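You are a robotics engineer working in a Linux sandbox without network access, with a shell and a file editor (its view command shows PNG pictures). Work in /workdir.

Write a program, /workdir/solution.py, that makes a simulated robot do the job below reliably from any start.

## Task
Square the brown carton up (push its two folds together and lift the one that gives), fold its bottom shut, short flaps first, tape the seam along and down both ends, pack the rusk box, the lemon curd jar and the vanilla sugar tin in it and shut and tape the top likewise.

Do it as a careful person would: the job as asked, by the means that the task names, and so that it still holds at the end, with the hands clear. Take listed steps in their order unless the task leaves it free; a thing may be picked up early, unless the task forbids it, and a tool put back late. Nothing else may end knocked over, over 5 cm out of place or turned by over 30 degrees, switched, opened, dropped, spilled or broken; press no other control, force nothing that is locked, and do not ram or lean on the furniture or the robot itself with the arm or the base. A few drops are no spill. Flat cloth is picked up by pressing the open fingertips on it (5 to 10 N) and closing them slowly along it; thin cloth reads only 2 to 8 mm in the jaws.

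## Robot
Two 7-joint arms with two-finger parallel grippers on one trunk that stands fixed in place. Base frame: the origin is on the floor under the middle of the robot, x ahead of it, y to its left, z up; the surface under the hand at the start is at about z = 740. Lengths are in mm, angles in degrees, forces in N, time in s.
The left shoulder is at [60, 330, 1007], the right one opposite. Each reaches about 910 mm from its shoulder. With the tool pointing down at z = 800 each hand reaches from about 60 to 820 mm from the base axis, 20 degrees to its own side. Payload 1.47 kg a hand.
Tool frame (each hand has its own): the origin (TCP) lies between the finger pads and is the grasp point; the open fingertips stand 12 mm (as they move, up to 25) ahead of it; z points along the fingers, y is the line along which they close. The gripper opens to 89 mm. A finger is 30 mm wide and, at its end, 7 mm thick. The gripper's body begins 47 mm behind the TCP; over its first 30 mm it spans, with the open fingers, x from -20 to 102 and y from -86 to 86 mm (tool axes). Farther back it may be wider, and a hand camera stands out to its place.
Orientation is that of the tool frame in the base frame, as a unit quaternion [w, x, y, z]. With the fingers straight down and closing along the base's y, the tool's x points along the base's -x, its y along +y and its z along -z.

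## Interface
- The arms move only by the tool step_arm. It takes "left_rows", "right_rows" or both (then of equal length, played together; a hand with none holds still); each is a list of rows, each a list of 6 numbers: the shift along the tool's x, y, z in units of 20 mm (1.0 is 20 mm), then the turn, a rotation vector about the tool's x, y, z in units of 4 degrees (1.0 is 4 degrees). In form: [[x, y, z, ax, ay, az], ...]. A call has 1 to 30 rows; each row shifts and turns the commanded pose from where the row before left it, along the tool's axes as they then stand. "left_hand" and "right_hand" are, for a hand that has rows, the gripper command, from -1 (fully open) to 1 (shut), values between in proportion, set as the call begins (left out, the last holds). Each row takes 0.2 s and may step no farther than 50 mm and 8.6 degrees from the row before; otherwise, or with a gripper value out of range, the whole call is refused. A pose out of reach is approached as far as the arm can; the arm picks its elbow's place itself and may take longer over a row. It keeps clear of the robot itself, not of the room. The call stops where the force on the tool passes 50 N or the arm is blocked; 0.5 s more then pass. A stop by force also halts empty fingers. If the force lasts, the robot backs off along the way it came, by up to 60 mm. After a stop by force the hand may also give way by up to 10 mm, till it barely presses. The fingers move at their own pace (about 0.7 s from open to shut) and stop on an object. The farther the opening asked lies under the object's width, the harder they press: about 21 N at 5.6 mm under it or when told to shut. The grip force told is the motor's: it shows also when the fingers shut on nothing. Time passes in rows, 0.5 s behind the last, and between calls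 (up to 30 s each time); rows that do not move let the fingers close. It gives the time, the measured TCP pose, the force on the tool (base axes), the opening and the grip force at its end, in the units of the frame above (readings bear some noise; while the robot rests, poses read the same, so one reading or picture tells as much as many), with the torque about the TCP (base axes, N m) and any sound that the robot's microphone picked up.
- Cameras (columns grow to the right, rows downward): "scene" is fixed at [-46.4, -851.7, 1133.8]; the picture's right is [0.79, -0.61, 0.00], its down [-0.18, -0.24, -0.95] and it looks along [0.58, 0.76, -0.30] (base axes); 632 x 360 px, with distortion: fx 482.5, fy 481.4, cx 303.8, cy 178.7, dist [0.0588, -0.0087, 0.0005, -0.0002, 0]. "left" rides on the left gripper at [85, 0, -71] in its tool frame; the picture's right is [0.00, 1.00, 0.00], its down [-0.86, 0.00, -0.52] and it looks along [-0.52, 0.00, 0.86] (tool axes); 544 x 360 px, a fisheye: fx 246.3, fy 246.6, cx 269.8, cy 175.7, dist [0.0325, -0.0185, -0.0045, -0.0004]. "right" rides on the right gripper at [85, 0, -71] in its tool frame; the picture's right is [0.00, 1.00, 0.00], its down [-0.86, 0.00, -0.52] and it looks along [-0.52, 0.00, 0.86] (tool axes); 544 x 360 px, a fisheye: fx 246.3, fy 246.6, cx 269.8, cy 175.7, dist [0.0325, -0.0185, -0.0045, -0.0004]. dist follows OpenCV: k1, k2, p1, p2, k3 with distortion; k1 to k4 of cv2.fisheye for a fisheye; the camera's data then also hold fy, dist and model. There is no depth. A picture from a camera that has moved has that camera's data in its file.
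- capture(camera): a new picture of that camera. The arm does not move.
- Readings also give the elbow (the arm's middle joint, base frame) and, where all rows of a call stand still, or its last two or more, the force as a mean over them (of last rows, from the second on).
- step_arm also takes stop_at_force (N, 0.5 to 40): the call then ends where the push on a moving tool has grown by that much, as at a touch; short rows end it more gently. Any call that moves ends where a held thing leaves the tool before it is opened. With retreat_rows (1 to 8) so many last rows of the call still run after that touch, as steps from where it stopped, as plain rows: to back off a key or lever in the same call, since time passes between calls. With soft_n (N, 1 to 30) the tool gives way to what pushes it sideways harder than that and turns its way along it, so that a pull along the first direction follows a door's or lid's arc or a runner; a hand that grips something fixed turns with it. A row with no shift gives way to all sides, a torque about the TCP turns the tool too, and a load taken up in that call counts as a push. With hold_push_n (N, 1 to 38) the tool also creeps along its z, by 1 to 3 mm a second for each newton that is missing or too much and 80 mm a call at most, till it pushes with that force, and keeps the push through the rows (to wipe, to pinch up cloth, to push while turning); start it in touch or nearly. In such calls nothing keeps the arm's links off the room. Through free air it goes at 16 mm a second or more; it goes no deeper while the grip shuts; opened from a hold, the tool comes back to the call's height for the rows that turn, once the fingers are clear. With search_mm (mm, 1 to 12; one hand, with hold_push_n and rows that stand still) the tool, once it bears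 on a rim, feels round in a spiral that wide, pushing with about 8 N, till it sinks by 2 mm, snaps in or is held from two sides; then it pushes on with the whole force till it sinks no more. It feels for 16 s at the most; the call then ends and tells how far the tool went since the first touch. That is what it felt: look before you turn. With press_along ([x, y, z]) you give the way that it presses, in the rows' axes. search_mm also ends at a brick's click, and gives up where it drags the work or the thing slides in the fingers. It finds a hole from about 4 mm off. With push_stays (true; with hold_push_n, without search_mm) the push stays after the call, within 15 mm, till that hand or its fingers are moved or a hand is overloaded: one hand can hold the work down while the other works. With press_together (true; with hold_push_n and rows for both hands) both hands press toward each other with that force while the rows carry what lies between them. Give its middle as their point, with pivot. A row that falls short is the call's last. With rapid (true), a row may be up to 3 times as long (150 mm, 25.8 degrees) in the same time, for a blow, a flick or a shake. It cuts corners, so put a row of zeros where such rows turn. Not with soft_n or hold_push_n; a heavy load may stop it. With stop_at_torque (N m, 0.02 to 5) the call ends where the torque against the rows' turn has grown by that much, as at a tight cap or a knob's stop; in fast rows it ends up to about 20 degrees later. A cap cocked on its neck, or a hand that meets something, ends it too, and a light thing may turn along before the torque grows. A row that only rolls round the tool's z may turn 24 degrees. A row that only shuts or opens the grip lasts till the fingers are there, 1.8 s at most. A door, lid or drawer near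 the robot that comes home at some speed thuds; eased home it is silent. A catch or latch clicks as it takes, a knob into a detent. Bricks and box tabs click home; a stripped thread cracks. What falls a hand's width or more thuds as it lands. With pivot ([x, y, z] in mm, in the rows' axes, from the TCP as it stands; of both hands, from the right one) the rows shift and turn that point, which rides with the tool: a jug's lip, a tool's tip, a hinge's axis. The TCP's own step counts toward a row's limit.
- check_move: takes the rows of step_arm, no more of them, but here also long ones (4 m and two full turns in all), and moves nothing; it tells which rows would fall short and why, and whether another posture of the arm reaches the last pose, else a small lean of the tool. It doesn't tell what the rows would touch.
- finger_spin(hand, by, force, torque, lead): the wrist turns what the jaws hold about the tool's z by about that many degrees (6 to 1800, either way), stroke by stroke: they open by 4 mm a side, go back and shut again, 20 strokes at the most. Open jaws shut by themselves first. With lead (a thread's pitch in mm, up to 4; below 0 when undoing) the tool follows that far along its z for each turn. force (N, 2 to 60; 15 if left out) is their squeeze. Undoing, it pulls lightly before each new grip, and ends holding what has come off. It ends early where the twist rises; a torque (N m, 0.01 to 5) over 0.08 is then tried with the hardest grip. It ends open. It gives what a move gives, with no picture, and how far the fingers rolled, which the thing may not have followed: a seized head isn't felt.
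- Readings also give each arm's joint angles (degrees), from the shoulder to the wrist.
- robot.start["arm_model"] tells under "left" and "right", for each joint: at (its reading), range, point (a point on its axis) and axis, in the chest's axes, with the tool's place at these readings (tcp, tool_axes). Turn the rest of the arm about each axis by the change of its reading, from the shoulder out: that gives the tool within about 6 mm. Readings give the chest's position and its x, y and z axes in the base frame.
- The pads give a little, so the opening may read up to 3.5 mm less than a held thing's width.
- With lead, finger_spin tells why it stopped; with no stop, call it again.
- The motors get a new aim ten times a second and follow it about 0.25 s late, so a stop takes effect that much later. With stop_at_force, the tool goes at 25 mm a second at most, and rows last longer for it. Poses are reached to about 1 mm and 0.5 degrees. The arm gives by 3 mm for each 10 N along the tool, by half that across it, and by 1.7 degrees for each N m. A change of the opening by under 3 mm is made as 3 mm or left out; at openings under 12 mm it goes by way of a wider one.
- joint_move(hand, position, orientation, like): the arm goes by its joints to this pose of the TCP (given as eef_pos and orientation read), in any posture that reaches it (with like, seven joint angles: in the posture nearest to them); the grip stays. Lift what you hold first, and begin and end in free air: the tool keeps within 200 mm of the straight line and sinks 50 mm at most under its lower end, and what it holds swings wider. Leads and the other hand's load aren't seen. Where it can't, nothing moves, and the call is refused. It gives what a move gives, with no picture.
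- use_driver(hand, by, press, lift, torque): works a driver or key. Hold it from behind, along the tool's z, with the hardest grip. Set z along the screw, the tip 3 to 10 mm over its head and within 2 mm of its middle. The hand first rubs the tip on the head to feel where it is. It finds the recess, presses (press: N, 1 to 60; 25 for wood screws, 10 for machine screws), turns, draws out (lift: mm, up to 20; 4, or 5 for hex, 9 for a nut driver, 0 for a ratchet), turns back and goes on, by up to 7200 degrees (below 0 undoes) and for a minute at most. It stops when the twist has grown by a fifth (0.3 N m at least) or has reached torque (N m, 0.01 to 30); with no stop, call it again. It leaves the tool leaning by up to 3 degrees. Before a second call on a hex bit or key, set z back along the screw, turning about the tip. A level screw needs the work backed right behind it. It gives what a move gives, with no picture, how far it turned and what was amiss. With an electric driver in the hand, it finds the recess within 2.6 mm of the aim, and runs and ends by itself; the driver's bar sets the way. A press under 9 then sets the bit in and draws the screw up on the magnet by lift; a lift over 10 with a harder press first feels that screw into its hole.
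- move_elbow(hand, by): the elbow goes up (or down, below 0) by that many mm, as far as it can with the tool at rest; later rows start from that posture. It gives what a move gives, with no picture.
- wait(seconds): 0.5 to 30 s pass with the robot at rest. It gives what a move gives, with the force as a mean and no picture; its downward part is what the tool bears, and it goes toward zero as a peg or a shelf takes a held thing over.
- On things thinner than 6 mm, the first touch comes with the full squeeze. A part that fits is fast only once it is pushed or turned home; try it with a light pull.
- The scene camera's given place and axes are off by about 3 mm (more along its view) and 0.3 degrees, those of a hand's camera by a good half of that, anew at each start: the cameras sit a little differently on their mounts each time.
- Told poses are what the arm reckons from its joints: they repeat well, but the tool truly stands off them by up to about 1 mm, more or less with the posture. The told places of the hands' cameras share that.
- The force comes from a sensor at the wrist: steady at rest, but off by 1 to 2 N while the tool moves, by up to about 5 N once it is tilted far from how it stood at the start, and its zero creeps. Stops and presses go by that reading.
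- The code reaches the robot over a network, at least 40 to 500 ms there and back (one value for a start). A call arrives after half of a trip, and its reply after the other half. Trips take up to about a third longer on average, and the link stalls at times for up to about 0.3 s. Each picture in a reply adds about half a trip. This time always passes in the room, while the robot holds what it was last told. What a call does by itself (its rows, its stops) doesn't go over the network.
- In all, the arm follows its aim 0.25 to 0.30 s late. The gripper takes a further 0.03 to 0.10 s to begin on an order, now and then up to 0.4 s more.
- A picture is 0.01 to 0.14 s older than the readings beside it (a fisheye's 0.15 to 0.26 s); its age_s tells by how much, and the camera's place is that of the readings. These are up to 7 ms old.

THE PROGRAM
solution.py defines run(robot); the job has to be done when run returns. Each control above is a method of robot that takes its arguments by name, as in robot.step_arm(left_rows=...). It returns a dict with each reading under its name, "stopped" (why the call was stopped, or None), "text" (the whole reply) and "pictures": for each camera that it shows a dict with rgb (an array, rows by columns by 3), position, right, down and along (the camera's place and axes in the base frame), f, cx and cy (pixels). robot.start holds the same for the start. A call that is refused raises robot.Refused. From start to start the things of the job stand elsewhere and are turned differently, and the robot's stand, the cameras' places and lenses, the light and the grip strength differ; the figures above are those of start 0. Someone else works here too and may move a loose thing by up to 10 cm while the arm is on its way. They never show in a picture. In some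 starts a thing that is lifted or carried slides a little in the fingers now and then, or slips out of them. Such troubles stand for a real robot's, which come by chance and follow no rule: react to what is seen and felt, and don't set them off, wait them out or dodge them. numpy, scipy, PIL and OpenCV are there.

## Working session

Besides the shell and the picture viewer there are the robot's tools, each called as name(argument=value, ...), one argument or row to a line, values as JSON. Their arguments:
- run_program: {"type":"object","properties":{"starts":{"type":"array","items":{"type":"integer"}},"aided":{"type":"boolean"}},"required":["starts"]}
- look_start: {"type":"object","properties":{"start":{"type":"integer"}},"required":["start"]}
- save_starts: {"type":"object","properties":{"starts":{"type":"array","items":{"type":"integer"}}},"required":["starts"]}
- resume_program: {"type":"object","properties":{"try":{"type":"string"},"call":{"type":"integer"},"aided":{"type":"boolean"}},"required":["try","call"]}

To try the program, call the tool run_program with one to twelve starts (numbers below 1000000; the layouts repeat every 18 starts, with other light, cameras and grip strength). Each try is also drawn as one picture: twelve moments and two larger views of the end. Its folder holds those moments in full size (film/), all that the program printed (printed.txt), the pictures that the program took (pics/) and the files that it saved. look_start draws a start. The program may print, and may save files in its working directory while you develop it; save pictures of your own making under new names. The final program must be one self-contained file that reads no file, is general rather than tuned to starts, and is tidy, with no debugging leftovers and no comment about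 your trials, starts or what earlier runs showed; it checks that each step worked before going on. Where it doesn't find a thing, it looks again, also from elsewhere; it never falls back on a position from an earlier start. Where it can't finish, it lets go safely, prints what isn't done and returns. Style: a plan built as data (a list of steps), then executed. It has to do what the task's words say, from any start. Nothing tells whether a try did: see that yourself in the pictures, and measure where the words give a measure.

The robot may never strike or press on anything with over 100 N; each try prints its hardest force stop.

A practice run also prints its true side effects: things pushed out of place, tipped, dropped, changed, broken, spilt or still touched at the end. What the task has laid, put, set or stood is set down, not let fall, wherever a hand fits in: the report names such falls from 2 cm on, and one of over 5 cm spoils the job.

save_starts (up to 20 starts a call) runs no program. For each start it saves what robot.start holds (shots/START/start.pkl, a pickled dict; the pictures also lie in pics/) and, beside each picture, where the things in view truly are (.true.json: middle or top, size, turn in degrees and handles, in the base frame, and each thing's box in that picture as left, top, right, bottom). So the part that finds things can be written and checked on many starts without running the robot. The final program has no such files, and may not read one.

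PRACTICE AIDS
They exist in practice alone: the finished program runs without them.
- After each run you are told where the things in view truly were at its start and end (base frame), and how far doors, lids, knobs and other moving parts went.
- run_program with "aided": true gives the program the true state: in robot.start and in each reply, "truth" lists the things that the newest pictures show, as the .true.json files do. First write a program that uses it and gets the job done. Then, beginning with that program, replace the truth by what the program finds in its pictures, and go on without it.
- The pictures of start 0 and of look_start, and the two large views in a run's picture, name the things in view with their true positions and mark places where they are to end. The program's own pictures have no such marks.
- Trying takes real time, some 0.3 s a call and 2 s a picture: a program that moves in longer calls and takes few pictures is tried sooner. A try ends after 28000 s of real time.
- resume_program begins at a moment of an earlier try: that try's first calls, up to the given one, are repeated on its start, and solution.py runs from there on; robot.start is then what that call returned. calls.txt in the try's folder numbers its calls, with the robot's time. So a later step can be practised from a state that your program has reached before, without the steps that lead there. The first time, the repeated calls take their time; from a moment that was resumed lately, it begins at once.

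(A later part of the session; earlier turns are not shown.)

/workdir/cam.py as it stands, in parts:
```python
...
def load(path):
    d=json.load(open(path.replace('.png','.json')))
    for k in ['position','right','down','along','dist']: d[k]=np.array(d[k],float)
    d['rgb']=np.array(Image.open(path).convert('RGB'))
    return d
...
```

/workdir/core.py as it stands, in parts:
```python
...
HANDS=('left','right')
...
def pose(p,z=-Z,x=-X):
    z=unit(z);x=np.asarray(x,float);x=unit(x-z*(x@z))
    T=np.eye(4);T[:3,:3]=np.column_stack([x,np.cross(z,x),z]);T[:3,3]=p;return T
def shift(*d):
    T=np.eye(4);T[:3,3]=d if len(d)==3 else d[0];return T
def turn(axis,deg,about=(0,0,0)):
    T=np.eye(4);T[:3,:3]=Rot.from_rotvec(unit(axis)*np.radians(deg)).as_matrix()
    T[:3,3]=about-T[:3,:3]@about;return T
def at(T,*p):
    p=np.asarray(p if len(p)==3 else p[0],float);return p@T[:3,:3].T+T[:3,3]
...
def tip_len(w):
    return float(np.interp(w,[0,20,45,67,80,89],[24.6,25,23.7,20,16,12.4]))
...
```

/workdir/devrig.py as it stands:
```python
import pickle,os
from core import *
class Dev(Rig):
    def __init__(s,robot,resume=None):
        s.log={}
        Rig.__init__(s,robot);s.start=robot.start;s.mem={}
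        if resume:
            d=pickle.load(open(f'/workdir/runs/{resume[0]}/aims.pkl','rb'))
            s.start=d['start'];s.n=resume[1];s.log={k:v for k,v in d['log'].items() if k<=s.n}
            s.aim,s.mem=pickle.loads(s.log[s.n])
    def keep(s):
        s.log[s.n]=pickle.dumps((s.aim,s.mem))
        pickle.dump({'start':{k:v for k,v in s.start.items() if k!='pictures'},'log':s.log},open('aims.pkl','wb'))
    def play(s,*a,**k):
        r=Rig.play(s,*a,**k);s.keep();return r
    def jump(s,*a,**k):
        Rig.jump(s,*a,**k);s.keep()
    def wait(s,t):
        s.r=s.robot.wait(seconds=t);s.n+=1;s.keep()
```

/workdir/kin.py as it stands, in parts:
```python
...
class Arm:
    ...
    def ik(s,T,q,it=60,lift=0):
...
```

View /workdir/tmp/m.png

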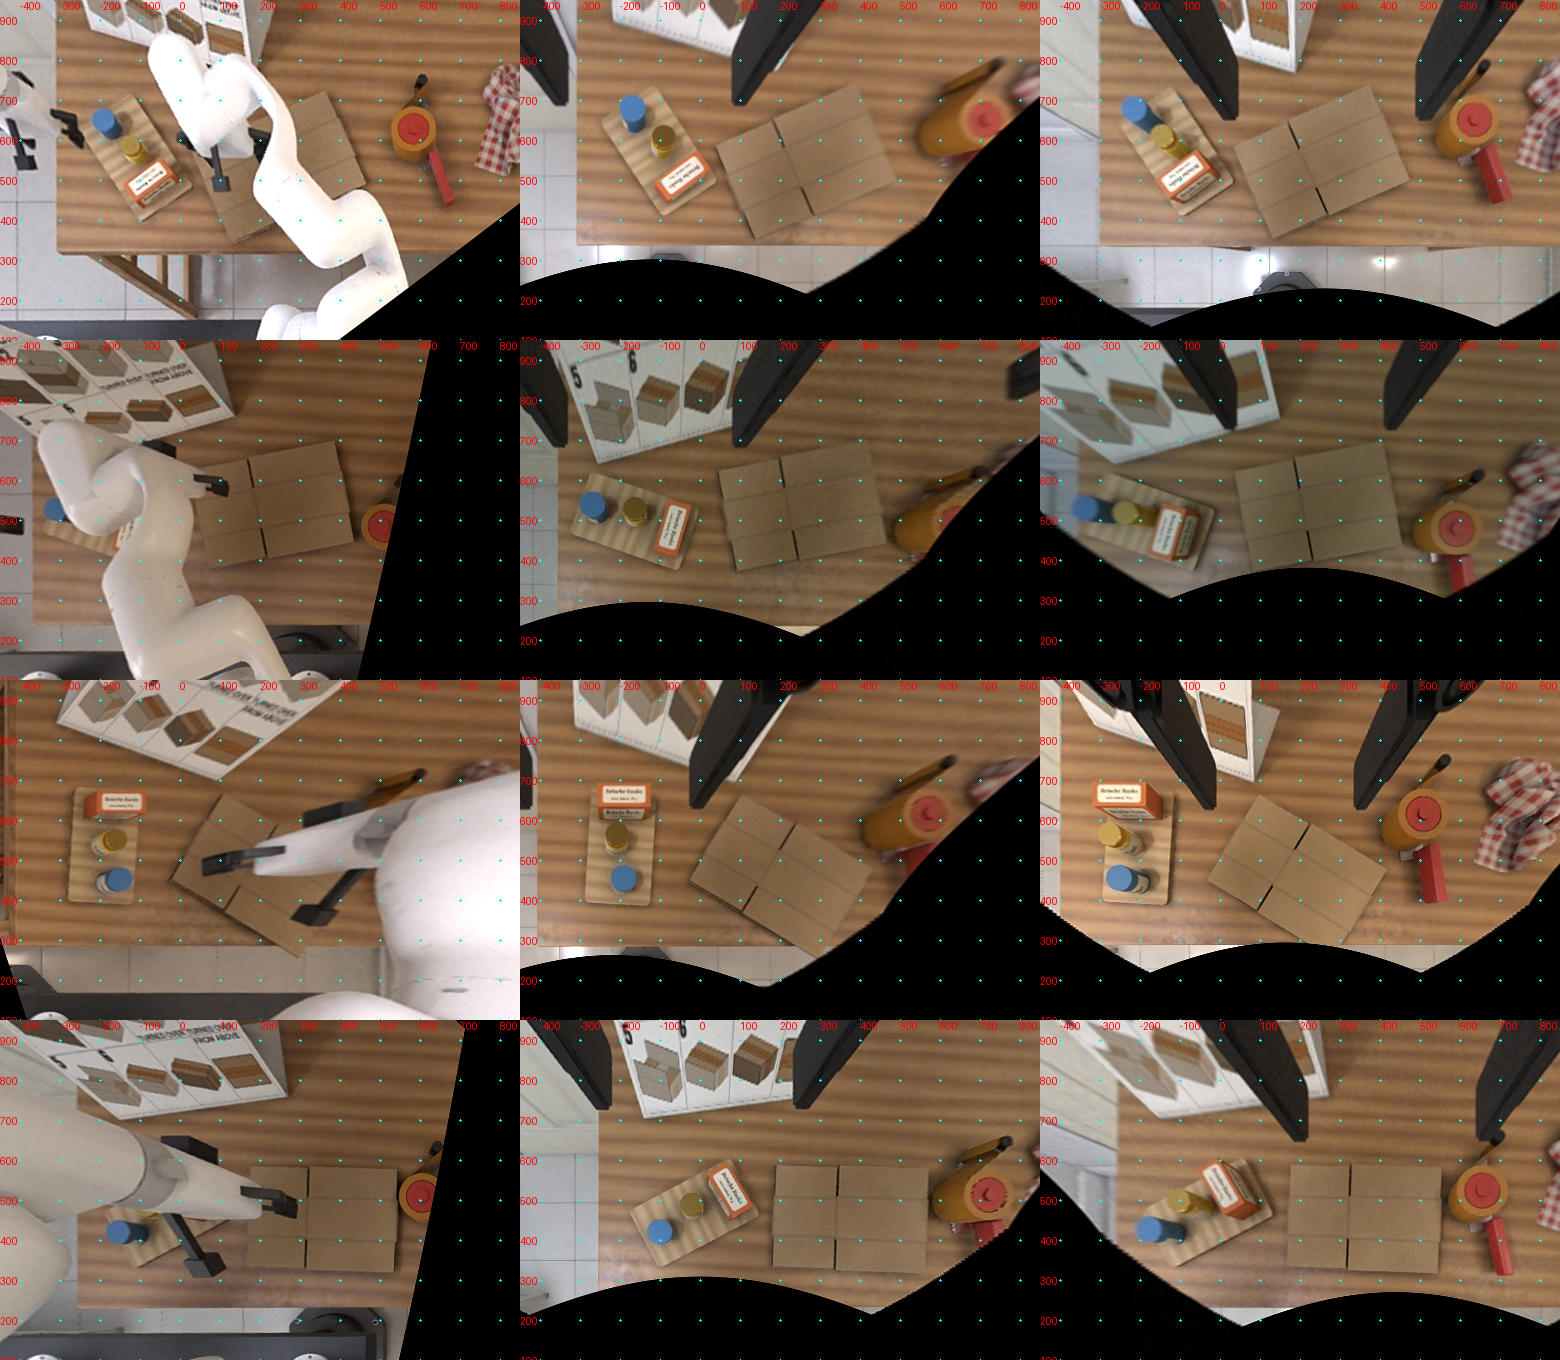

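```bash
cd /workdir
cat > tmp/scan2.py <<'E'
import sys,pickle; sys.path.insert(0,'/workdir')
from kin import *
st=pickle.load(open('/workdir/shots/3/start.pkl','rb'))
A={h:Arm(st,h) for h in HANDS}
s47,c47=np.sin(np.radians(47)),np.cos(np.radians(47))
H=pose([-196,33,-1],[s47,0,-c47],X)
def gun(F,s,h,phi):
    a=np.radians(phi)
    return F@pose([s,0,h],Y,-Z*np.cos(a)-X*np.sin(a))@H
np.set_printoptions(linewidth=200,suppress=True,precision=0)
for top in (919.5,846):
  for psi in (-100,-110,-120,-130):
    for cx,cy in ((380,-100),(400,-170),(425,-230),(400,-290)):
        F=shift(cx,cy,top)@turn(Z,psi)
        way=[(-150,-48,10),(-122,-48,10),(-122,12,10),(-60,12,10),(40,12,30),(110,12,52),(122,-48,52),(122,-48,30),(170,-20,30)]
        q=np.array([20,20,0,100,0,130,50.]);out=[];bad=0
        for k,p in enumerate(way):
            T=gun(F,*p);q,e=A['right'].ik(T,q,lift=0.3 if k==0 else 0)
            w=at(T,0,0,-247);d=np.linalg.norm(w-[60,-330,1007])
            out.append((q.copy(),d,e[0]))
        Q=np.array([o[0] for o in out]);D=[o[1] for o in out]
        print(top,psi,cx,cy,'d',int(min(D)),int(max(D)),'err',int(max(o[2] for o in out)),'min',Q.min(0),'max',Q.max(0))
E
python tmp/scan2.py
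```

```text
919.5 -100 380 -100 d 473 651 err 0 min [ -5.  -3. -23.  65.  19. 109. -40.] max [ 27.  27.   5. 114.  35. 127.  44.]
919.5 -100 400 -170 d 521 639 err 0 min [-15.   3. -20.  68.  14. 112. -47.] max [ 21.  23.   4. 102.  32. 134.  37.]
919.5 -100 425 -230 d 562 642 err 0 min [-25.  11. -17.  64.  11. 117. -50.] max [ 15.  27.   3.  90.  29. 140.  31.]
919.5 -100 400 -290 d 567 609 err 0 min [-29.  11. -21.  71.   6. 116. -58.] max [ 11.  32.   2.  88.  25. 144.  23.]
919.5 -110 380 -100 d 414 643 err 0 min [ -2. -14. -30.  70.  21. 104. -33.] max [ 25.  24.   4. 128.  37. 121.  49.]
919.5 -110 400 -170 d 468 635 err 0 min [-12.  -5. -27.  71.  17. 108. -42.] max [ 18.  22.   3. 115.  35. 128.  42.]
919.5 -110 425 -230 d 523 642 err 0 min [-23.   4. -22.  67.  14. 113. -47.] max [ 12.  24.   2. 102.  32. 134.  37.]
919.5 -110 400 -290 d 532 611 err 0 min [-28.   4. -25.  77.   9. 113. -55.] max [  8.  22.   0.  98.  29. 138.  29.]
919.5 -120 380 -100 d 353 632 err 0 min [  0. -28. -36.  76.  23.  98. -22.] max [ 23.  21.   3. 142.  39. 115.  53.]
919.5 -120 400 -170 d 410 628 err 0 min [ -9. -16. -35.  76.  19. 103. -34.] max [ 16.  20.   2. 129.  37. 122.  47.]
919.5 -120 425 -230 d 468 637 err 0 min [-20.  -5. -29.  70.  17. 108. -42.] max [ 10.  23.   1. 115.  35. 128.  42.]
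919.5 -120 400 -290 d 494 610 err 0 min [-26.  -3. -32.  79.  11. 110. -51.] max [  6.  16.  -1. 109.  32. 133.  35.]
919.5 -130 380 -100 d 292 618 err 0 min [ -1. -49. -40.  82.  23.  92.  -6.] max [ 21.  18.   1. 155.  41. 110.  57.]
919.5 -130 400 -170 d 352 617 err 0 min [ -7. -31. -41.  81.  21.  98. -21.] max [ 14.  18.   0. 142.  40. 116.  51.]
919.5 -130 425 -230 d 411 630 err 0 min [-17. -16. -37.  75.  19. 103. -34.] max [  7.  21.  -0. 129.  38. 122.  47.]
919.5 -130 400 -290 d 446 605 err 0 min [-21. -12. -41.  82.  13. 106. -44.] max [  4.  15.  -3. 120.  35. 128.  40.]
846 -100 380 -100 d 460 620 err 0 min [ -4.  -2. -23.  79.  17.  99. -46.] max [ 28.  27.   4. 120.  32. 118.  38.]
846 -100 400 -170 d 497 608 err 0 min [-14.   4. -21.  82.  13. 102. -51.] max [ 21.  24.   4. 111.  29. 123.  31.]
846 -100 425 -230 d 540 611 err 0 min [-23.  11. -19.  79.  11. 106. -53.] max [ 15.  31.   3.  99.  26. 129.  25.]
846 -100 400 -290 d 541 583 err 0 min [-28.  10. -22.  82.   6. 106. -60.] max [ 11.  35.   2.  98.  23. 132.  18.]
846 -110 380 -100 d 399 612 err 0 min [ -3. -12. -29.  83.  19.  94. -41.] max [ 25.  25.   4. 133.  35. 112.  42.]
846 -110 400 -170 d 452 604 err 0 min [-13.  -4. -27.  85.  15.  98. -48.] max [ 19.  23.   3. 122.  33. 118.  36.]
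846 -110 425 -230 d 498 611 err 0 min [-23.   4. -22.  81.  14. 103. -51.] max [ 13.  24.   2. 111.  30. 123.  31.]
846 -110 400 -290 d 508 578 err 0 min [-28.   4. -26.  90.   9. 103. -58.] max [  8.  27.   1. 108.  27. 127.  24.]
846 -120 380 -100 d 335 602 err 0 min [ -1. -26. -36.  88.  21.  89. -33.] max [ 23.  23.   3. 147.  38. 106.  47.]
846 -120 400 -170 d 395 596 err 0 min [-10. -14. -34.  88.  17.  94. -43.] max [ 16.  21.   2. 134.  36. 113.  41.]
846 -120 425 -230 d 453 606 err 0 min [-21.  -4. -28.  84.  16.  99. -48.] max [ 10.  24.   1. 122.  33. 118.  36.]
846 -120 400 -290 d 468 577 err 0 min [-27.  -3. -30.  92.  11. 100. -55.] max [  6.  18.  -1. 118.  31. 123.  29.]
846 -130 380 -100 d 269 589 err 0 min [ -3. -43. -43.  94.  21.  83. -19.] max [ 21.  20.   2. 161.  41. 101.  51.]
846 -130 400 -170 d 333 586 err 0 min [ -9. -28. -42.  93.  18.  89. -33.] max [ 14.  19.   1. 147.  39. 107.  45.]
846 -130 425 -230 d 395 598 err 0 min [-18. -14. -36.  88.  17.  94. -42.] max [  8.  22.   0. 134.  36. 112.  40.]
846 -130 400 -290 d 425 572 err 0 min [-24. -11. -39.  94.  12.  96. -51.] max [  4.  16.  -2. 128.  34. 118.  34.]
```

```bash
cd /workdir && sed -i 's/for psi in (-100,-110,-120,-130)/for psi in (-80,-90,-100)/; s/for cx,cy in .*/for cx,cy in ((400,-60),(400,-170),(440,-100),(450,-200),(420,-290),(480,-200)):/' tmp/scan2.py && python tmp/scan2.py; cat runs/011_start3/solution.py runs/013_start3/solution.py runs/021_start3/solution.py
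```

```text
919.5 -80 400 -60 d 591 692 err 153 min [  2.  37.   7.  -1.  12. 122.  21.] max [ 35. 100.  45.  54.  41. 176.  52.]
919.5 -80 400 -170 d 597 637 err 0 min [-16.  19. -10.  58.   7. 119. -51.] max [ 26.  38.   6.  78.  24. 147.  25.]
919.5 -80 440 -100 d 629 700 err 47 min [-12.  41.  11.  -1. -19. 127. -13.] max [ 29.  81.  56.  47.  24. 171.  51.]
919.5 -80 450 -200 d 640 685 err 20 min [-33.  29.   0.  12.  -4. 125. -30.] max [ 22.  62.  42.  65.  22. 159.  22.]
919.5 -80 420 -290 d 585 693 err 32 min [-31.  15. -16.  20.  -3. 122. -57.] max [ 15.  61.  10.  85.  15. 160.   9.]
919.5 -80 480 -200 d 665 712 err 47 min [-29.  38.   6.  16.  -2. 131. -28.] max [ 21.  69.  47.  50.  20. 159.  38.]
919.5 -90 400 -60 d 537 690 err 0 min [ -7.  10. -11.  36.  20. 117. -39.] max [ 32.  42.   8.  98.  33. 131.  48.]
919.5 -90 400 -170 d 561 640 err 0 min [-16.  11. -15.  65.  11. 116. -50.] max [ 23.  27.   5.  90.  28. 139.  31.]
919.5 -90 440 -100 d 585 701 err 260 min [  1.  40.   9.  -1. -40. 122. -71.] max [ 26. 116.  64.  49.  28. 176.  57.]
919.5 -90 450 -200 d 613 670 err 0 min [-25.  24.  -8.  46.  11. 123. -45.] max [ 19.  41.   5.  72.  27. 147.  30.]
919.5 -90 420 -290 d 594 656 err 0 min [-32.  17. -14.  34.   3. 120. -57.] max [ 13.  51.   3.  83.  20. 158.  16.]
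919.5 -90 480 -200 d 641 695 err 33 min [-32.  39.   7.  -1. -19. 128. -16.] max [ 17.  77.  54.  49.  24. 168.  47.]
919.5 -100 400 -60 d 477 685 err 0 min [ -4.  -1. -18.  46.  23. 111. -35.] max [ 29.  38.   6. 114.  36. 124.  51.]
919.5 -100 400 -170 d 521 639 err 0 min [-15.   3. -20.  68.  14. 112. -47.] max [ 21.  23.   4. 102.  32. 134.  37.]
919.5 -100 440 -100 d 527 698 err 0 min [ -7.   9. -19.  22.  22. 117. -38.] max [ 24.  52.  26. 101.  35. 130.  57.]
919.5 -100 450 -200 d 574 672 err 0 min [-24.  15. -12.  49.  15. 119. -44.] max [ 16.  34.   4.  87.  31. 138.  37.]
919.5 -100 420 -290 d 583 626 err 0 min [-31.  15. -17.  65.   7. 118. -55.] max [ 10.  35.   2.  83.  25. 145.  24.]
919.5 -100 480 -200 d 601 697 err 161 min [-17.  39.   6.  -1. -24. 124. -22.] max [ 14.  97.  57.  51.  28. 176.  55.]
846 -80 400 -60 d 570 664 err 0 min [ -4.  19. -10.  58.  15. 111. -45.] max [ 36.  38.   5.  91.  27. 128.  31.]
846 -80 400 -170 d 573 612 err 0 min [-14.  17. -13.  71.   7. 108. -55.] max [ 27.  41.   6.  89.  21. 136.  19.]
846 -80 440 -100 d 608 672 err 0 min [-11.  27.  -8.  50.  13. 115. -44.] max [ 31.  45.   5.  78.  25. 136.  28.]
846 -80 450 -200 d 616 669 err 0 min [-21.  26. -11.  30.   7. 114. -50.] max [ 23.  60.   4.  78.  19. 151.  15.]
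846 -80 420 -290 d 558 678 err 12 min [-30.  14.  -7.  12.  -6. 110. -58.] max [ 15.  70.   6.  96.  14. 161.   6.]
846 -80 480 -200 d 642 697 err 24 min [-28.  34.  -1.  28.  -3. 118. -35.] max [ 22.  69.  30.  67.  18. 150.  16.]
846 -90 400 -60 d 524 662 err 0 min [ -4.  11. -14.  61.  19. 106. -44.] max [ 33.  38.   5. 105.  30. 121.  37.]
846 -90 400 -170 d 538 609 err 0 min [-14.  11. -17.  80.  10. 106. -53.] max [ 24.  31.   5. 100.  25. 129.  25.]
846 -90 440 -100 d 565 673 err 0 min [-12.  18. -11.  53.  17. 111. -44.] max [ 28.  41.   5.  93.  28. 127.  34.]
846 -90 450 -200 d 593 640 err 0 min [-22.  22. -12.  67.  11. 112. -50.] max [ 20.  43.   4.  83.  23. 136.  22.]
846 -90 420 -290 d 568 640 err 0 min [-28.  14. -16.  56.   4. 109. -60.] max [ 13.  49.   3.  93.  18. 142.  12.]
846 -90 480 -200 d 621 667 err 0 min [-24.  29.  -8.  53.  12. 116. -45.] max [ 19.  50.   4.  73.  23. 140.  24.]
846 -100 400 -60 d 463 656 err 0 min [ -2.   1. -19.  66.  22. 101. -41.] max [ 31.  36.   4. 119.  34. 115.  42.]
846 -100 400 -170 d 497 608 err 0 min [-14.   4. -21.  82.  13. 102. -51.] max [ 21.  24.   4. 111.  29. 123.  31.]
846 -100 440 -100 d 515 670 err 0 min [-11.  10. -14.  58.  20. 106. -42.] max [ 26.  40.   4. 106.  32. 120.  39.]
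846 -100 450 -200 d 552 642 err 0 min [-22.  15. -15.  68.  14. 108. -49.] max [ 17.  32.   3.  96.  27. 128.  29.]
846 -100 420 -290 d 558 598 err 0 min [-30.  14. -19.  76.   7. 107. -58.] max [ 10.  38.   2.  93.  23. 134.  18.]
846 -100 480 -200 d 579 669 err 0 min [-25.  21. -11.  54.  16. 112. -45.] max [ 16.  40.   4.  88.  27. 130.  31.]
import sys,time; sys.path.insert(0,'/workdir')
from devrig import *
def run(robot):
    g=Dev(robot);g.verbose=False
    c=truth(robot.start['truth'])['brown carton']
    C=shift(*c['centre'][:2],740)@turn(Z,c['yaw'])
    W=60;tl=tip_len(W)
    def L(u,z,t=0): return C@shift(u,0,z+max(0,30*np.sin(np.radians(t))))@turn(Y,-t)@pose([-15,0,tl],-Z,-X)
    def R(u,z,t=0): return C@shift(u,0,z)@turn(Y,t)@pose([15,0,tl-10],-Z,X)
    def st(tag):
        o=f'#{g.n} '+tag
        for h in HANDS:
            M=inv(C)@g.tool(h);p=at(M,-15,0,tl);F=C[:3,:3].T@g.force(h)
            o+=f" | {h[0]} u{p[0]:.1f} z{p[2]:.1f} F{F[0]:.1f},{F[2]:.1f}"
        g.snap('scene');T=truth(g.truth)
        c=T.get('brown carton')
        print(o,'|',(at(inv(C),c['centre']).round(),c['tilt']) if c else '','ang',[T[k]['now'] for k in ('left wall','back wall') if k in T],g.r['stopped'] or '')
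    g.move(swing(g,'left',L(-116,150)),swing(g,'right',R(266,150)),lg=W,rg=W)
    tL,tR=6,-12
    g.move(L(-116,1,tL),R(266,11,tR),v=20)
    g.move(L(-110+20,1,tL),R(260-12,11,tR),v=2,hold=1)
    def arc(th):
        a=np.radians(th);return 110+150*np.cos(a)+3.3*np.sin(a)*1,3.3+150*np.sin(a)+2
    def both(th):
        k=np.interp(th,[2,9,16,30],[1,1,0.55,0.12]);u,z=arc(th)
        return L(-110+20*k-3.3*np.sin(np.radians(th)),1,np.interp(th,[35,90],[6,32])),R(u-12*k,z,np.interp(th,[10,40],[tR,0]))
    prev=2
    for th in [9,16,30,60,90]:
        ths=np.linspace(prev,th,5)[1:];prev=th
        P=[both(t) for t in ths]
        g.move([p[0] for p in P],[p[1] for p in P],v=2 if th<20 else 8,hold=2);st(str(th))
    g.move(L(-150,100,20),R(170,200),v=20);st('free')
    g.move(left=L(-200,300,0));st('free')
import sys,time; sys.path.insert(0,'/workdir')
from devrig import *
def run(robot):
    g=Dev(robot,('011_start3',13));g.verbose=False
    c=truth(g.start['truth'])['brown carton']
    C=shift(*c['centre'][:2],740)@turn(Z,c['yaw'])
    W=60;tl=tip_len(W)
    def L(u,z,t=0): return C@shift(u,0,z+max(0,30*np.sin(np.radians(t))))@turn(Y,-t)@pose([-15,0,tl],-Z,-X)
    def R(u,z,t=0): return C@shift(u,0,z)@turn(Y,t)@pose([15,0,tl-10],-Z,X)
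    def E(u,z,t=0): return C@shift(u,0,z)@turn(Y,t)@pose([0,0,tl],-Z,X)
    def st(tag):
        o=f'#{g.n} '+tag
        for h in HANDS:
            M=inv(C)@g.tool(h);p=at(M,-15 if h=='left' else 0,0,tl);F=C[:3,:3].T@g.force(h)
            o+=f" | {h[0]} u{p[0]:.1f} z{p[2]:.1f} F{F[0]:.1f},{F[2]:.1f}"
        g.snap('scene');T=truth(g.truth)
        c=T.get('brown carton')
        print(o,'|',(at(inv(C),c['centre']).round(),c['yaw'],c['tilt']) if c else '','ang',[T[k]['now'] for k in ('left wall','back wall') if k in T],g.r['stopped'] or '')
    def arc(th):
        a=np.radians(th);return 110+150*np.cos(a)+3.3*np.sin(a)*1,3.3+150*np.sin(a)+2
    LL=lambda t:L(-110+2.5-3.3*np.sin(np.radians(t)),1,np.interp(t,[45,90],[6,32]))
    ts=np.arange(85,20,-5)
    g.move([LL(t) for t in ts],[R(*arc(t)) for t in ts],v=10,hold=1);st('rest')
    g.move(right=R(290,90));g.move(right=E(290,100,60))
    def arc2(th):
        a=np.radians(th);b=a/2;k=np.interp(th,[25,35,60,80,95],[-8,3,1,0,0]);return 110+150*np.cos(a)-k*np.cos(b)+1.5,3.3+150*np.sin(a)-k*np.sin(b)+2.5
    lean=lambda t:np.interp(t,[30,70,95,110],[60,50,15,0])
    g.move(right=E(*arc2(25),60),v=10)
    dip=lambda t:np.interp(t,[75,95],[0,5])
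    def go(a,b,left=False):
        ts=np.linspace(a,b,int(abs(b-a)/4)+2)[1:]
        g.move([LL(t) for t in ts] if left else None,[E(arc2(t)[0],arc2(t)[1]-dip(t),lean(t)) for t in ts],v=8,hold=1);st(str(b))
    go(25,45,1);go(45,70,1);go(70,95,1)
    g.move(left=[L(-150,10,32),L(-200,200,20),L(-260,300,0)],v=20);st('left off')
    go(95,115);go(115,145);go(145,110);go(110,95)
    g.move(right=E(110,200),v=3);st('free')
    g.wait(10);st('free')
    g.snap('left');g.snap('right')
import sys,time; sys.path.insert(0,'/workdir')
from devrig import *
def run(robot):
    g=Dev(robot,('013_start3',37))
    def st(tag='',cam='scene'):
        g.snap(cam);print(tag,end='');return show(g.truth)
    c=st()['brown carton']
    B=shift(*c['centre'][:2],740+78.3)@turn(Z,c['yaw'])
    W=70;tl=tip_len(W);b=np.radians(25)
    def side(sg,d,roll):
        T=pose([0,0,0],[-sg*np.cos(b),0,-np.sin(b)],Z)
        T[:3,3]=np.array([sg*(113.3+d),0,0])-T[:3,:3]@[15,0,tl]
        return turn(X,roll)@T
    both=lambda B,d,roll=50:dict(left=B@side(-1,d,roll),right=B@side(1,d,roll))
    up=shift(0,0,150)
    g.move(left=swing(g,'left',pose(at(B,-220,0,200),-Z,B[:3,0])),right=swing(g,'right',pose(at(B,220,0,200),-Z,-B[:3,0])),lg=W,rg=W)
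    g.move(**both(up@B,40));print(g.joints('left'),g.joints('right'))
    g.move(**both(B,25),v=25);st()
    g.move(**both(B,2),v=6)
    g.move(**both(B,-3),v=2,hold=2);st()
    B1=shift(0,0,85)@B
    g.move(**both(B1,-3),v=10);st()
    B2=shift(440,-130,740+163)@turn(Z,-60)@turn(X,-90)
    P=[both(between(B1,B2,s),-3) for s in np.linspace(0,1,21)[1:]]
    g.move([p['left'] for p in P],[p['right'] for p in P],v=25);st();print(g.joints('left'),g.joints('right'))
    B3=shift(0,0,-38)@B2
    g.move(**both(B3,-3),v=5,hold=1)
    g.move(**both(B3,25),v=6);T=st()
    for k,v in T.items():
        if 'flap' in k or 'wall' in k: print(k,at(inv(shift(440,-130,740)@turn(Z,-60)),v['centre']).round(),v['size'])
    g.move(**both(shift(0,0,150)@B3,60));st()
```

```bash
cd /workdir && cat tmp/s024.py; echo ------; cat runs/024_start3/solution.py; echo ------; cat runs/026_start3/solution.py; echo -----; cat runs/029_start3/solution.py; cat runs/011_start3/printed.txt runs/013_start3/printed.txt | cut -c1-190 | head -120
```

```text
import sys,time; sys.path.insert(0,'/workdir')
from devrig import *
TIP=np.array([[a*x,b*y,z] for x,y,z in((15,6,24.6),(8,12.5,17)) for a in(1,-1) for b in(1,-1)])
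def run(robot):
    g=Dev(robot,('022_start3',70))
    def st(tag='',cam='scene'):
        g.snap(cam);print(tag,end='');return show(g.truth)
    F=shift(434.5,-121.5,740+126)@turn(Z,-60);g.mem['F']=F
    u,v=F[:3,0],F[:3,1];tl=24.6
    def fold(side,out,hinge,th,lean,r,off=0):
        out=np.array(out,float);a=np.radians(th);b=np.radians(lean)
        t=Z*np.cos(a)-out*np.sin(a);n=out*np.cos(a)+Z*np.sin(a)
        z=-Z*np.cos(b)-side*X*np.sin(b);T=pose([0,0,0],z,side*X)
        P=TIP@T[:3,:3].T-tl*z
        T[:3,3]=np.array(hinge)+r*t+n*(3.3+off-(P@n).min())-tl*z
        return F@T
    S=lambda sg,th,off=0:fold(sg,sg*X,[sg*110,0,45],th,np.interp(th,[110,150],[15,6]),np.interp(th,[110,165],[52,42]),off)
    g.move(left=S(-1,70,8),right=S(1,70,8),v=20)
    a=70
    for b in (120,145,160,170,178,85):
        ts=np.linspace(a,b,int(abs(b-a)/7)+2)[1:];a=b
        g.move(left=[S(-1,t) for t in ts],right=[S(1,t) for t in ts],v=8,hold=1);st(b)
    g.move(left=shift(-30*u+120*Z)@g.aim['left'],right=shift(30*u+120*Z)@g.aim['right'],v=15);st('free')
    g.wait(20);st()
------
import sys,time; sys.path.insert(0,'/workdir')
from devrig import *
TIP=np.array([[a*x,b*y,z] for x,y,z in((15,6,24.6),(8,12.5,17)) for a in(1,-1) for b in(1,-1)])
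def run(robot):
    g=Dev(robot,('022_start3',70))
    def st(tag='',cam='scene'):
        g.snap(cam);print(tag,end='');return show(g.truth)
    F=shift(434.5,-121.5,740+126)@turn(Z,-60);g.mem['F']=F
    u,v=F[:3,0],F[:3,1];tl=24.6
    def fold(side,out,hinge,th,lean,r,off=0):
        out=np.array(out,float);a=np.radians(th);b=np.radians(lean)
        t=Z*np.cos(a)-out*np.sin(a);n=out*np.cos(a)+Z*np.sin(a)
        z=-Z*np.cos(b)-side*X*np.sin(b);T=pose([0,0,0],z,side*X)
        P=TIP@T[:3,:3].T-tl*z
        T[:3,3]=np.array(hinge)+r*t+n*(3.3+off-(P@n).min())-tl*z
        return F@T
    S=lambda sg,th,off=0:fold(sg,sg*X,[sg*110,0,45],th,np.interp(th,[110,150],[15,6]),np.interp(th,[110,165],[52,42]),off)
    g.move(left=S(-1,70,8),right=S(1,70,8),v=20)
    a=70
    for b in (120,145,160,170,178,85):
        ts=np.linspace(a,b,int(abs(b-a)/7)+2)[1:];a=b
        g.move(left=[S(-1,t) for t in ts],right=[S(1,t) for t in ts],v=8,hold=1);st(b)
    g.move(left=shift(-30*u+120*Z)@g.aim['left'],right=shift(30*u+120*Z)@g.aim['right'],v=15);st('free')
    g.wait(20);st()
------
import sys,time; sys.path.insert(0,'/workdir')
from devrig import *
TIP=np.array([[a*x,b*y,z] for x,y,z in((15,6,24.6),(8,12.5,17)) for a in(1,-1) for b in(1,-1)])
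def run(robot):
    g=Dev(robot,('024_start3',84))
    def st(tag='',cam='scene'):
        g.snap(cam);print(tag,end='');return show(g.truth)
    F=shift(435,-121,740+126)@turn(Z,-60);g.mem['F']=F
    u,v=F[:3,0],F[:3,1];tl=24.6
    def fold(side,out,hinge,th,lean,r,off=0):
        out=np.array(out,float);a=np.radians(th);b=np.radians(lean)
        t=Z*np.cos(a)-out*np.sin(a);n=out*np.cos(a)+Z*np.sin(a)
        z=-Z*np.cos(b)-side*X*np.sin(b);T=pose([0,0,0],z,side*X)
        P=TIP@T[:3,:3].T-tl*z
        T[:3,3]=np.array(hinge)+r*t+n*(3.3+off-(P@n).min())-tl*z
        return F@T
    S=lambda sg,th,off=0:fold(sg,-sg*Y,[sg*30,-sg*75,50],th,25,np.interp(th,[0,45],[58,52]),off)
    up=shift(0,0,70)
    g.move(left=up@S(-1,0,20),right=up@S(1,0,20));print(g.joints('left'),g.joints('right'))
    g.move(left=S(-1,0,12),right=S(1,0,12),v=15);st()
    a=0
    for b in (30,60,85,97,40):
        ts=np.linspace(a,b,int(abs(b-a)/7)+2)[1:];a=b
        if not g.move(left=[S(-1,t) for t in ts],right=[S(1,t) for t in ts],v=8,hold=1): return
        st(b)
    g.move(left=shift(-60*u+100*Z)@g.aim['left'],right=shift(60*u+100*Z)@g.aim['right'],v=15);T=st('free')
    G=shift(420,-412,769.5)@turn(Z,10)@shift(141.5,-50.5,0)
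    a=np.radians(47)
    H=pose([-196,33,0],[np.sin(a),0,-np.cos(a)],X)
    g.mem['G']=G
    g.jump('right',shift(0,0,200)@G@H,[19,-40,-70,165,-6,10,-71]);g.grip(rg=40)
    g.move(right=shift(0,0,15)@G@H,v=25)
    g.move(right=shift(0,0,-8)@G@H,v=2,stop_at_force=4);print(g.torque('right'),g.joints('right'))
    g.grip(rg=0)
    H=inv(G)@g.tool('right');g.mem['H']=H;print(H.round(2))
    g.move(right=shift(0,0,60)@G@H,v=8)
    g.move(right=shift(40,-60,250)@G@H,v=20);st()
-----
import sys,time; sys.path.insert(0,'/workdir')
from devrig import *
def run(robot):
    g=Dev(robot,('026_start3',98))
    def st(tag='',cam='scene'):
        g.snap(cam);print(tag,end='');return show(g.truth)
    F=shift(438,-119.5,919.5)@turn(Z,-53.2);g.mem['F']=F
    u,v=F[:3,0],F[:3,1]
    G=shift(420,-412,769.5)@turn(Z,10)@shift(141.5,-50.5,0)
    a=np.radians(47)
    H=pose([-196,33,0],[np.sin(a),0,-np.cos(a)],X)
    V=pose([-196,33,0],-Z,X)
    g.move(right=shift(0,0,300)@G@V,rg=40);g.move(right=shift(0,0,50)@G@V);g.move(right=G@V,v=15);g.grip(rg=0)
    G=shift(690,-470,769.5)@turn(Z,10)@shift(141.5,-50.5,0)
    g.move(right=shift(0,0,1)@G@V,v=15,w=3);g.grip(rg=40)
    g.move(right=shift(0,0,25)@G@V);g.move(right=shift(0,0,25)@G@H);g.snap('right');print([t for t in g.truth if 'gun' in t['name']])
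    g.move(right=shift(0,0,15)@G@H,v=25)
    g.move(right=shift(0,0,-8)@G@H,v=2,stop_at_force=4);print(g.torque('right'),g.joints('right'))
    g.grip(rg=0)
    H=inv(G)@g.tool('right');g.mem['H']=H;print(H.round(2))
    g.move(right=shift(0,0,60)@G@H,v=8)
    g.move(right=shift(-60,0,200)@G@H,v=20)
    def gun(s,h,phi):
        a=np.radians(phi);x=-(Z*np.cos(a)-X*np.sin(a))
        return F@pose([-s,0,h],-Y,x)@H
    def hold(uu,h,w=60,vv=0,lean=35):
        b=np.radians(lean);T=pose([0,0,0],[np.sin(b),0,-np.cos(b)],-X)
        T[:3,3]=np.array([uu,vv,h])-T[:3,:3]@[15,0,tip_len(w)]
        return F@T
    g.move(right=gun(-200,20,10),v=20,w=5);print(g.joints('right'))
    g.move(left=hold(-80,80),lg=60)
    g.move(left=hold(-80,3),v=8,hold=1);st()
    g.move(left=hold(-80,-11),v=3,hold=1);st()
    g.move(right=gun(-140,-48,10),v=15)
    g.snap('right');g.snap('left');st()
#5 9 | l u-107.7 z2.7 F-30.9,6.3 | r u262.0 z19.0 F29.1,2.8 | (array([2., 0., 2.]), 0) ang [8.4, 171.6] 
#7 16 | l u-108.7 z2.8 F-15.3,1.7 | r u256.9 z37.9 F15.7,2.3 | (array([1., 0., 2.]), 0) ang [16.0, 164.1] 
#9 30 | l u-111.8 z3.0 F-5.3,0.4 | r u242.6 z71.4 F5.8,0.8 | (array([-1., -1.,  3.]), 1) ang [27.5, 152.5] 
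#11 60 | l u-113.2 z6.6 F-2.0,-0.7 | r u206.5 z113.9 F2.1,0.3 | (array([-2., -1.,  4.]), 1) ang [51.0, 129.0] stopped in row 9 (left hand): the held thing left the tool; the commanded pose i
#13 90 | l u-111.0 z17.0 F-1.6,-1.5 | r u112.0 z145.1 F1.1,0.3 | (array([ 0., -1., 10.]), 4) ang [94.7, 85.3] 
#15 free | l u-150.3 z110.5 F-0.4,-0.6 | r u170.0 z189.6 F0.3,0.3 | (array([-32.,  11.,   2.]), 0) ang [36.3, 143.7] 
#17 free | l u-200.2 z300.5 F-0.1,-0.4 | r u170.0 z189.5 F0.0,-0.2 | (array([-32.,  11.,   2.]), 0) ang [36.3, 143.7] 
#14 rest | l u-109.2 z7.1 F-2.9,6.6 | r u262.8 z58.3 F-0.1,0.1 | (array([ 1., -1.,  2.]), -94.0, 0) ang [34.3, 145.8] 
#19 45 | l u-111.1 z3.8 F-3.2,-0.6 | r u216.8 z111.3 F3.5,1.3 | (array([ 1., -1.,  2.]), -94.0, 0) ang [45.7, 134.3] 
#21 70 | l u-111.6 z11.6 F-2.0,-1.3 | r u163.0 z146.3 F2.0,0.6 | (array([ 0., -1.,  6.]), -94.0, 2) ang [71.9, 108.1] 
#23 95 | l u-111.8 z17.2 F-1.5,-2.1 | r u97.4 z155.3 F0.8,10.2 | (array([ 1., -1.,  9.]), -94.0, 4) ang [99.0, 81.0] 
#25 left off | l u-261.9 z300.4 F-0.8,-0.3 | r u97.3 z155.3 F0.4,10.0 | (array([0., 0., 2.]), -94.0, 0) ang [95.2, 84.8] 
#27 115 | l u-261.5 z300.3 F-0.4,-0.3 | r u45.4 z140.6 F-1.5,6.7 | (array([ 0., -1.,  2.]), -94.0, 0) ang [116.4, 63.6] 
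#29 t68.0  r:[420.1, -70.1, 878.5] F[-0.4, -0.2, 2.0] w60.1 stopped in row 8 (right hand): the held thing left the tool; the comma 
#30 145 | l u-261.4 z300.5 F-0.2,-0.3 | r u-12.7 z107.6 F11.7,36.3 | (array([-17.,   6.,   2.]), -94.0, 0) ang [135.0, 45.0] 
#32 t73.5  r:[419.0, -69.0, 877.4] F[0.5, 0.7, 1.6] w59.2 stopped in row 8 (right hand): the held thing left the tool; the comma 
#33 110 | l u-261.6 z300.1 F-0.1,-0.3 | r u59.2 z143.1 F-1.8,4.5 | (array([ 9., -3.,  2.]), -94.0, 0) ang [114.6, 65.4] 
#35 95 | l u-261.6 z300.1 F0.0,-0.1 | r u97.8 z153.6 F-0.8,6.6 | (array([10., -3.,  2.]), -94.0, 0) ang [99.4, 80.6] 
#37 free | l u-261.5 z300.1 F-0.2,-0.1 | r u110.5 z200.1 F0.3,0.3 | (array([10., -3.,  2.]), -94.0, 0) ang [88.9, 91.1] 
#39 free | l u-261.5 z300.1 F-0.4,-0.2 | r u110.3 z200.1 F0.3,0.2 | (array([10., -3.,  2.]), -94.0, 0) ang [88.9, 91.1] 
```

```bash
cd /workdir
cat > tmp/pack.py <<'E'
import sys; sys.path.insert(0,'/workdir')
from core import *
import itertools
def box(x,y,z,n=3): return np.array(list(itertools.product(np.linspace(*x,n),np.linspace(*y,n),np.linspace(*z,n+2))))
def outline(w):
    tl=tip_len(w);K=np.interp(w,[0,45,89],[52,72,87]);kz=np.interp(w,[0,45,89],[-42,-50,-68])
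    P=[]
    for s in (1,-1):
        P+=[box((-15,15),(s*w/2,s*(w/2+6.5)),(tl-39,tl)),box((-8,8),(s*w/2,s*(w/2+12.5)),(tl-39,tl-7.6)),box((-10,10),(s*50,s*K),(kz-15,kz+8))]
    P+=[box((-22,32),(-50,50),(-123,-45)),box((-58,-32),(-16,16),(-123,-76)),box((74,105),(-14,14),(-100,-62))]
    a=np.radians(np.arange(0,360,30));P+=[np.c_[45*np.cos(a),45*np.sin(a),0*a+z] for z in(-130,-160)]
    return np.vstack(P)
def tool(u,v,al,lean,hz=44):
    a=np.radians(al);b=np.radians(lean);x=np.array([np.cos(a),np.sin(a),0])
    z=-Z*np.cos(b)-x*np.sin(b)
    T=pose([u,v,748+hz-16],z,x);return T@shift(0,0,-16)
def clear(T,w):
    P=at(T,outline(w));P=P[P[:,2]<922]
    if len(P)==0: return 99,99
    return (110-abs(P[:,0])).min(),(75-abs(P[:,1])).min()
def rusk_gap(P,ang):
    Q=at(turn(Z,-ang),P);d=np.maximum(abs(Q[:,:2])-[57.5,26],0);return np.sqrt((d**2).sum(1)+np.maximum(Q[:,2]-792,0)**2).min()
if __name__=='__main__':
    for al in (20,25,30,35,40,45):
        print('rusk',al,[(dv,np.round(clear(tool(0,dv,al,0),58),1).tolist()) for dv in (0,-3,-6,-9)])
    res=[]
    for ang in (30,35,40):
      res=[]
      for u,v,al,lean in itertools.product((55,60,65,70,75),(-20,-25,-30,-35,-40),(130,135,140,145,150,155,160),(10,15,20,25,30)):
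        T=tool(u,v,al,lean);c=min(clear(T,62));P=at(T,outline(62))
        g=rusk_gap(P,ang);gi=rusk_gap(np.array([[u,v,770]]),ang)-28;wall=min(82-u,47+v)
        res.append((round(min(c,g,gi,wall),1),u,v,al,lean,round(c,1),round(g,1),round(gi,1),wall))
      res.sort(reverse=True);print(ang);[print(r) for r in res[:6]]
E
python tmp/pack.py; cat runs/022_start3/solution.py
```

```text
rusk 20 [(0, [6.5, -0.2]), (-3, [6.5, -3.2]), (-6, [6.5, -6.2]), (-9, [6.5, -9.2])]
rusk 25 [(0, [8.9, 1.5]), (-3, [8.9, -1.5]), (-6, [8.9, -4.5]), (-9, [8.9, -7.5])]
rusk 30 [(0, [12.1, 3.8]), (-3, [12.1, 0.8]), (-6, [12.1, -2.2]), (-9, [12.1, -5.2])]
rusk 35 [(0, [16.0, 3.3]), (-3, [16.0, 3.7]), (-6, [16.0, 0.7]), (-9, [16.0, -2.3])]
rusk 40 [(0, [20.6, -3.2]), (-3, [20.6, -0.2]), (-6, [20.6, 2.8]), (-9, [20.6, 1.0])]
rusk 45 [(0, [25.9, -9.1]), (-3, [25.9, -6.1]), (-6, [25.9, -3.1]), (-9, [25.9, -0.1])]
30
(np.float64(0.7), 75, -20, 145, 25, np.float64(0.7), np.float64(15.4), np.float64(0.8), 7)
(np.float64(-0.1), 75, -25, 145, 30, np.float64(-0.1), np.float64(12.0), np.float64(5.2), 7)
(np.float64(-0.1), 70, -25, 145, 30, np.float64(-0.1), np.float64(8.1), np.float64(2.7), 12)
(np.float64(-0.1), 65, -25, 145, 30, np.float64(-0.1), np.float64(3.7), np.float64(0.2), 17)
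(np.float64(-0.5), 75, -20, 150, 30, np.float64(-0.5), np.float64(11.1), np.float64(0.8), 7)
(np.float64(-1.4), 75, -20, 145, 20, np.float64(-1.4), np.float64(16.2), np.float64(0.8), 7)
35
(np.float64(0.8), 70, -20, 145, 25, np.float64(0.8), np.float64(9.3), np.float64(2.5), 12)
(np.float64(0.7), 75, -20, 145, 25, np.float64(0.7), np.float64(13.4), np.float64(5.4), 7)
(np.float64(-0.1), 75, -25, 145, 30, np.float64(-0.1), np.float64(10.4), np.float64(9.5), 7)
(np.float64(-0.1), 70, -25, 145, 30, np.float64(-0.1), np.float64(6.0), np.float64(6.6), 12)
(np.float64(-0.1), 65, -25, 145, 30, np.float64(-0.1), np.float64(1.9), np.float64(3.8), 17)
(np.float64(-0.1), 60, -25, 145, 30, np.float64(-0.1), np.float64(0.0), np.float64(0.9), 22)
40
(np.float64(0.8), 70, -20, 145, 25, np.float64(0.8), np.float64(7.7), np.float64(6.3), 12)
(np.float64(0.8), 65, -20, 145, 25, np.float64(0.8), np.float64(3.2), np.float64(3.1), 17)
(np.float64(0.7), 75, -20, 145, 25, np.float64(0.7), np.float64(12.6), np.float64(9.5), 7)
(np.float64(-0.1), 75, -25, 145, 30, np.float64(-0.1), np.float64(9.6), np.float64(13.4), 7)
(np.float64(-0.1), 70, -25, 145, 30, np.float64(-0.1), np.float64(6.6), np.float64(10.1), 12)
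(np.float64(-0.1), 65, -25, 145, 30, np.float64(-0.1), np.float64(2.6), np.float64(6.9), 17)
import sys,time; sys.path.insert(0,'/workdir')
from devrig import *
def run(robot):
    g=Dev(robot,('021_start3',51))
    def st(tag='',cam='scene'):
        g.snap(cam);print(tag,end='');return show(g.truth)
    F=shift(440,-130,740+126)@turn(Z,-60);g.mem['F']=F
    u,v=F[:3,0],F[:3,1];tl=24.6
    g.move(left=shift(-40*u+170*Z)@g.aim['left'],right=shift(40*u+170*Z)@g.aim['right'],lg=0,rg=0)
    def fold(out,hinge,th,lean,r=52,off=0):
        out=np.array(out,float);a=np.radians(th);b=np.radians(lean)
        t=Z*np.cos(a)-out*np.sin(a);n=out*np.cos(a)+Z*np.sin(a)
        z=-Z*np.cos(b)-out*np.sin(b);T=pose([0,0,0],z,out)
        T[:3,3]=np.array(hinge)+r*t+n*(3.3+off+15*abs(T[:3,0]@n))-tl*z
        return F@T
    S=lambda sg,th,off=0:fold(sg*X,[sg*110,0,45],th,15,52,off)
    up=shift(0,0,70)
    g.move(left=swing(g,'left',up@S(-1,0,20)),right=swing(g,'right',up@S(1,0,20)));print(g.joints('left'),g.joints('right'))
    g.move(left=S(-1,0,8),right=S(1,0,8),v=15);st()
    a=0
    for b in (30,60,90,110,125,135,80):
        ts=np.linspace(a,b,int(abs(b-a)/7)+2)[1:];a=b
        g.move(left=[S(-1,t) for t in ts],right=[S(1,t) for t in ts],v=8,hold=1);st(b)
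    g.move(left=shift(-30*u+120*Z)@g.aim['left'],right=shift(30*u+120*Z)@g.aim['right'],v=15);st('free')
```

```bash
cd /workdir && cat > tmp/pack2.py <<'E'
import sys; sys.path.insert(0,'/workdir'); sys.path.insert(0,'/workdir/tmp')
from pack import *
from scipy.optimize import differential_evolution
O=outline(61)
def tool2(u,v,al,lean,tilt,hz=28):
    a=np.radians(al);x=np.array([np.cos(a),np.sin(a),0])
    return shift(u,v,748+28*abs(np.sin(np.radians(tilt))))@turn(x,tilt)@shift(0,0,hz)@turn(np.cross(Z,x),lean)@pose([0,0,0],-Z,x)@shift(0,0,-16)
def parts(p,ang,splay,first):
    u,v,al,lean,tilt=p;P=at(tool2(*p),O);Q=P[P[:,2]<922]
    c=min((110-abs(Q[:,0])).min(),(75+np.maximum(Q[:,2]-843,0)*np.tan(np.radians(splay))-abs(Q[:,1])).min())
    g=rusk_gap(P,ang) if first else 50
    gi=rusk_gap(np.array([[u,v,770]]),ang)-28;wall=min(82-u,47+v)
    return c,g,gi,wall
for splay in (0,30):
  for tm in (0.01,12):
    for first in (1,0):
      for ang in (33,40):
        f=lambda p:-min(parts(p,ang,splay,first))
        r=differential_evolution(f,[(45,80),(-45,0),(110,185),(0,35),(-tm,tm)],seed=1,maxiter=40,popsize=12,tol=1e-2)
        print('splay',splay,'tilt',tm,'first',first,'ang',ang,r.x.round(),np.round(parts(r.x,ang,splay,first),1))
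E
python tmp/pack2.py
```

```text
splay 0 tilt 0.01 first 1 ang 33 [ 74. -19. 147.  27.   0.] [ 2.2 12.7  2.4  7.6]
splay 0 tilt 0.01 first 1 ang 40 [ 74. -12. 147.  17.   0.] [ 2.8 14.   2.8  8.3]
splay 0 tilt 0.01 first 0 ang 33 [ 74. -19. 147.  27.   0.] [ 2.2 50.   2.4  7.6]
splay 0 tilt 0.01 first 0 ang 40 [ 74. -12. 147.  17.  -0.] [ 2.8 50.   2.8  8.3]
splay 0 tilt 12 first 1 ang 33 [ 74. -19. 147.  24.   2.] [ 2.3 13.3  2.3  8.4]
splay 0 tilt 12 first 1 ang 40 [ 75. -11. 148.  25.  -5.] [ 2.7 12.5  2.7  6.5]
splay 0 tilt 12 first 0 ang 33 [ 73. -20. 147.  24.   2.] [ 2.2 50.   2.8  8.9]
splay 0 tilt 12 first 0 ang 40 [ 68. -17. 147.  16.   4.] [ 2.5 50.   2.5 13.8]
splay 30 tilt 0.01 first 1 ang 33 [ 73. -20. 147.  31.   0.] [2.8 9.3 2.8 9.2]
splay 30 tilt 0.01 first 1 ang 40 [ 73. -14. 147.  21.   0.] [ 3.5 12.   3.5  8.9]
splay 30 tilt 0.01 first 0 ang 33 [ 73. -20. 147.  31.   0.] [ 2.8 50.   2.8  9.2]
splay 30 tilt 0.01 first 0 ang 40 [ 73. -14. 148.  21.   0.] [ 3.5 50.   3.5  8.7]
splay 30 tilt 12 first 1 ang 33 [ 66. -29. 147.  21.   8.] [ 6.5  6.5  6.5 15.7]
splay 30 tilt 12 first 1 ang 40 [ 63. -32. 146.  20.  10.] [ 6.9  6.9 11.3 14.7]
splay 30 tilt 12 first 0 ang 33 [ 62. -33. 146.  21.  10.] [ 7.4 50.   7.4 14.4]
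splay 30 tilt 12 first 0 ang 40 [ 58. -32. 146.  18.  10.] [ 8.  50.   8.  15.1]
```

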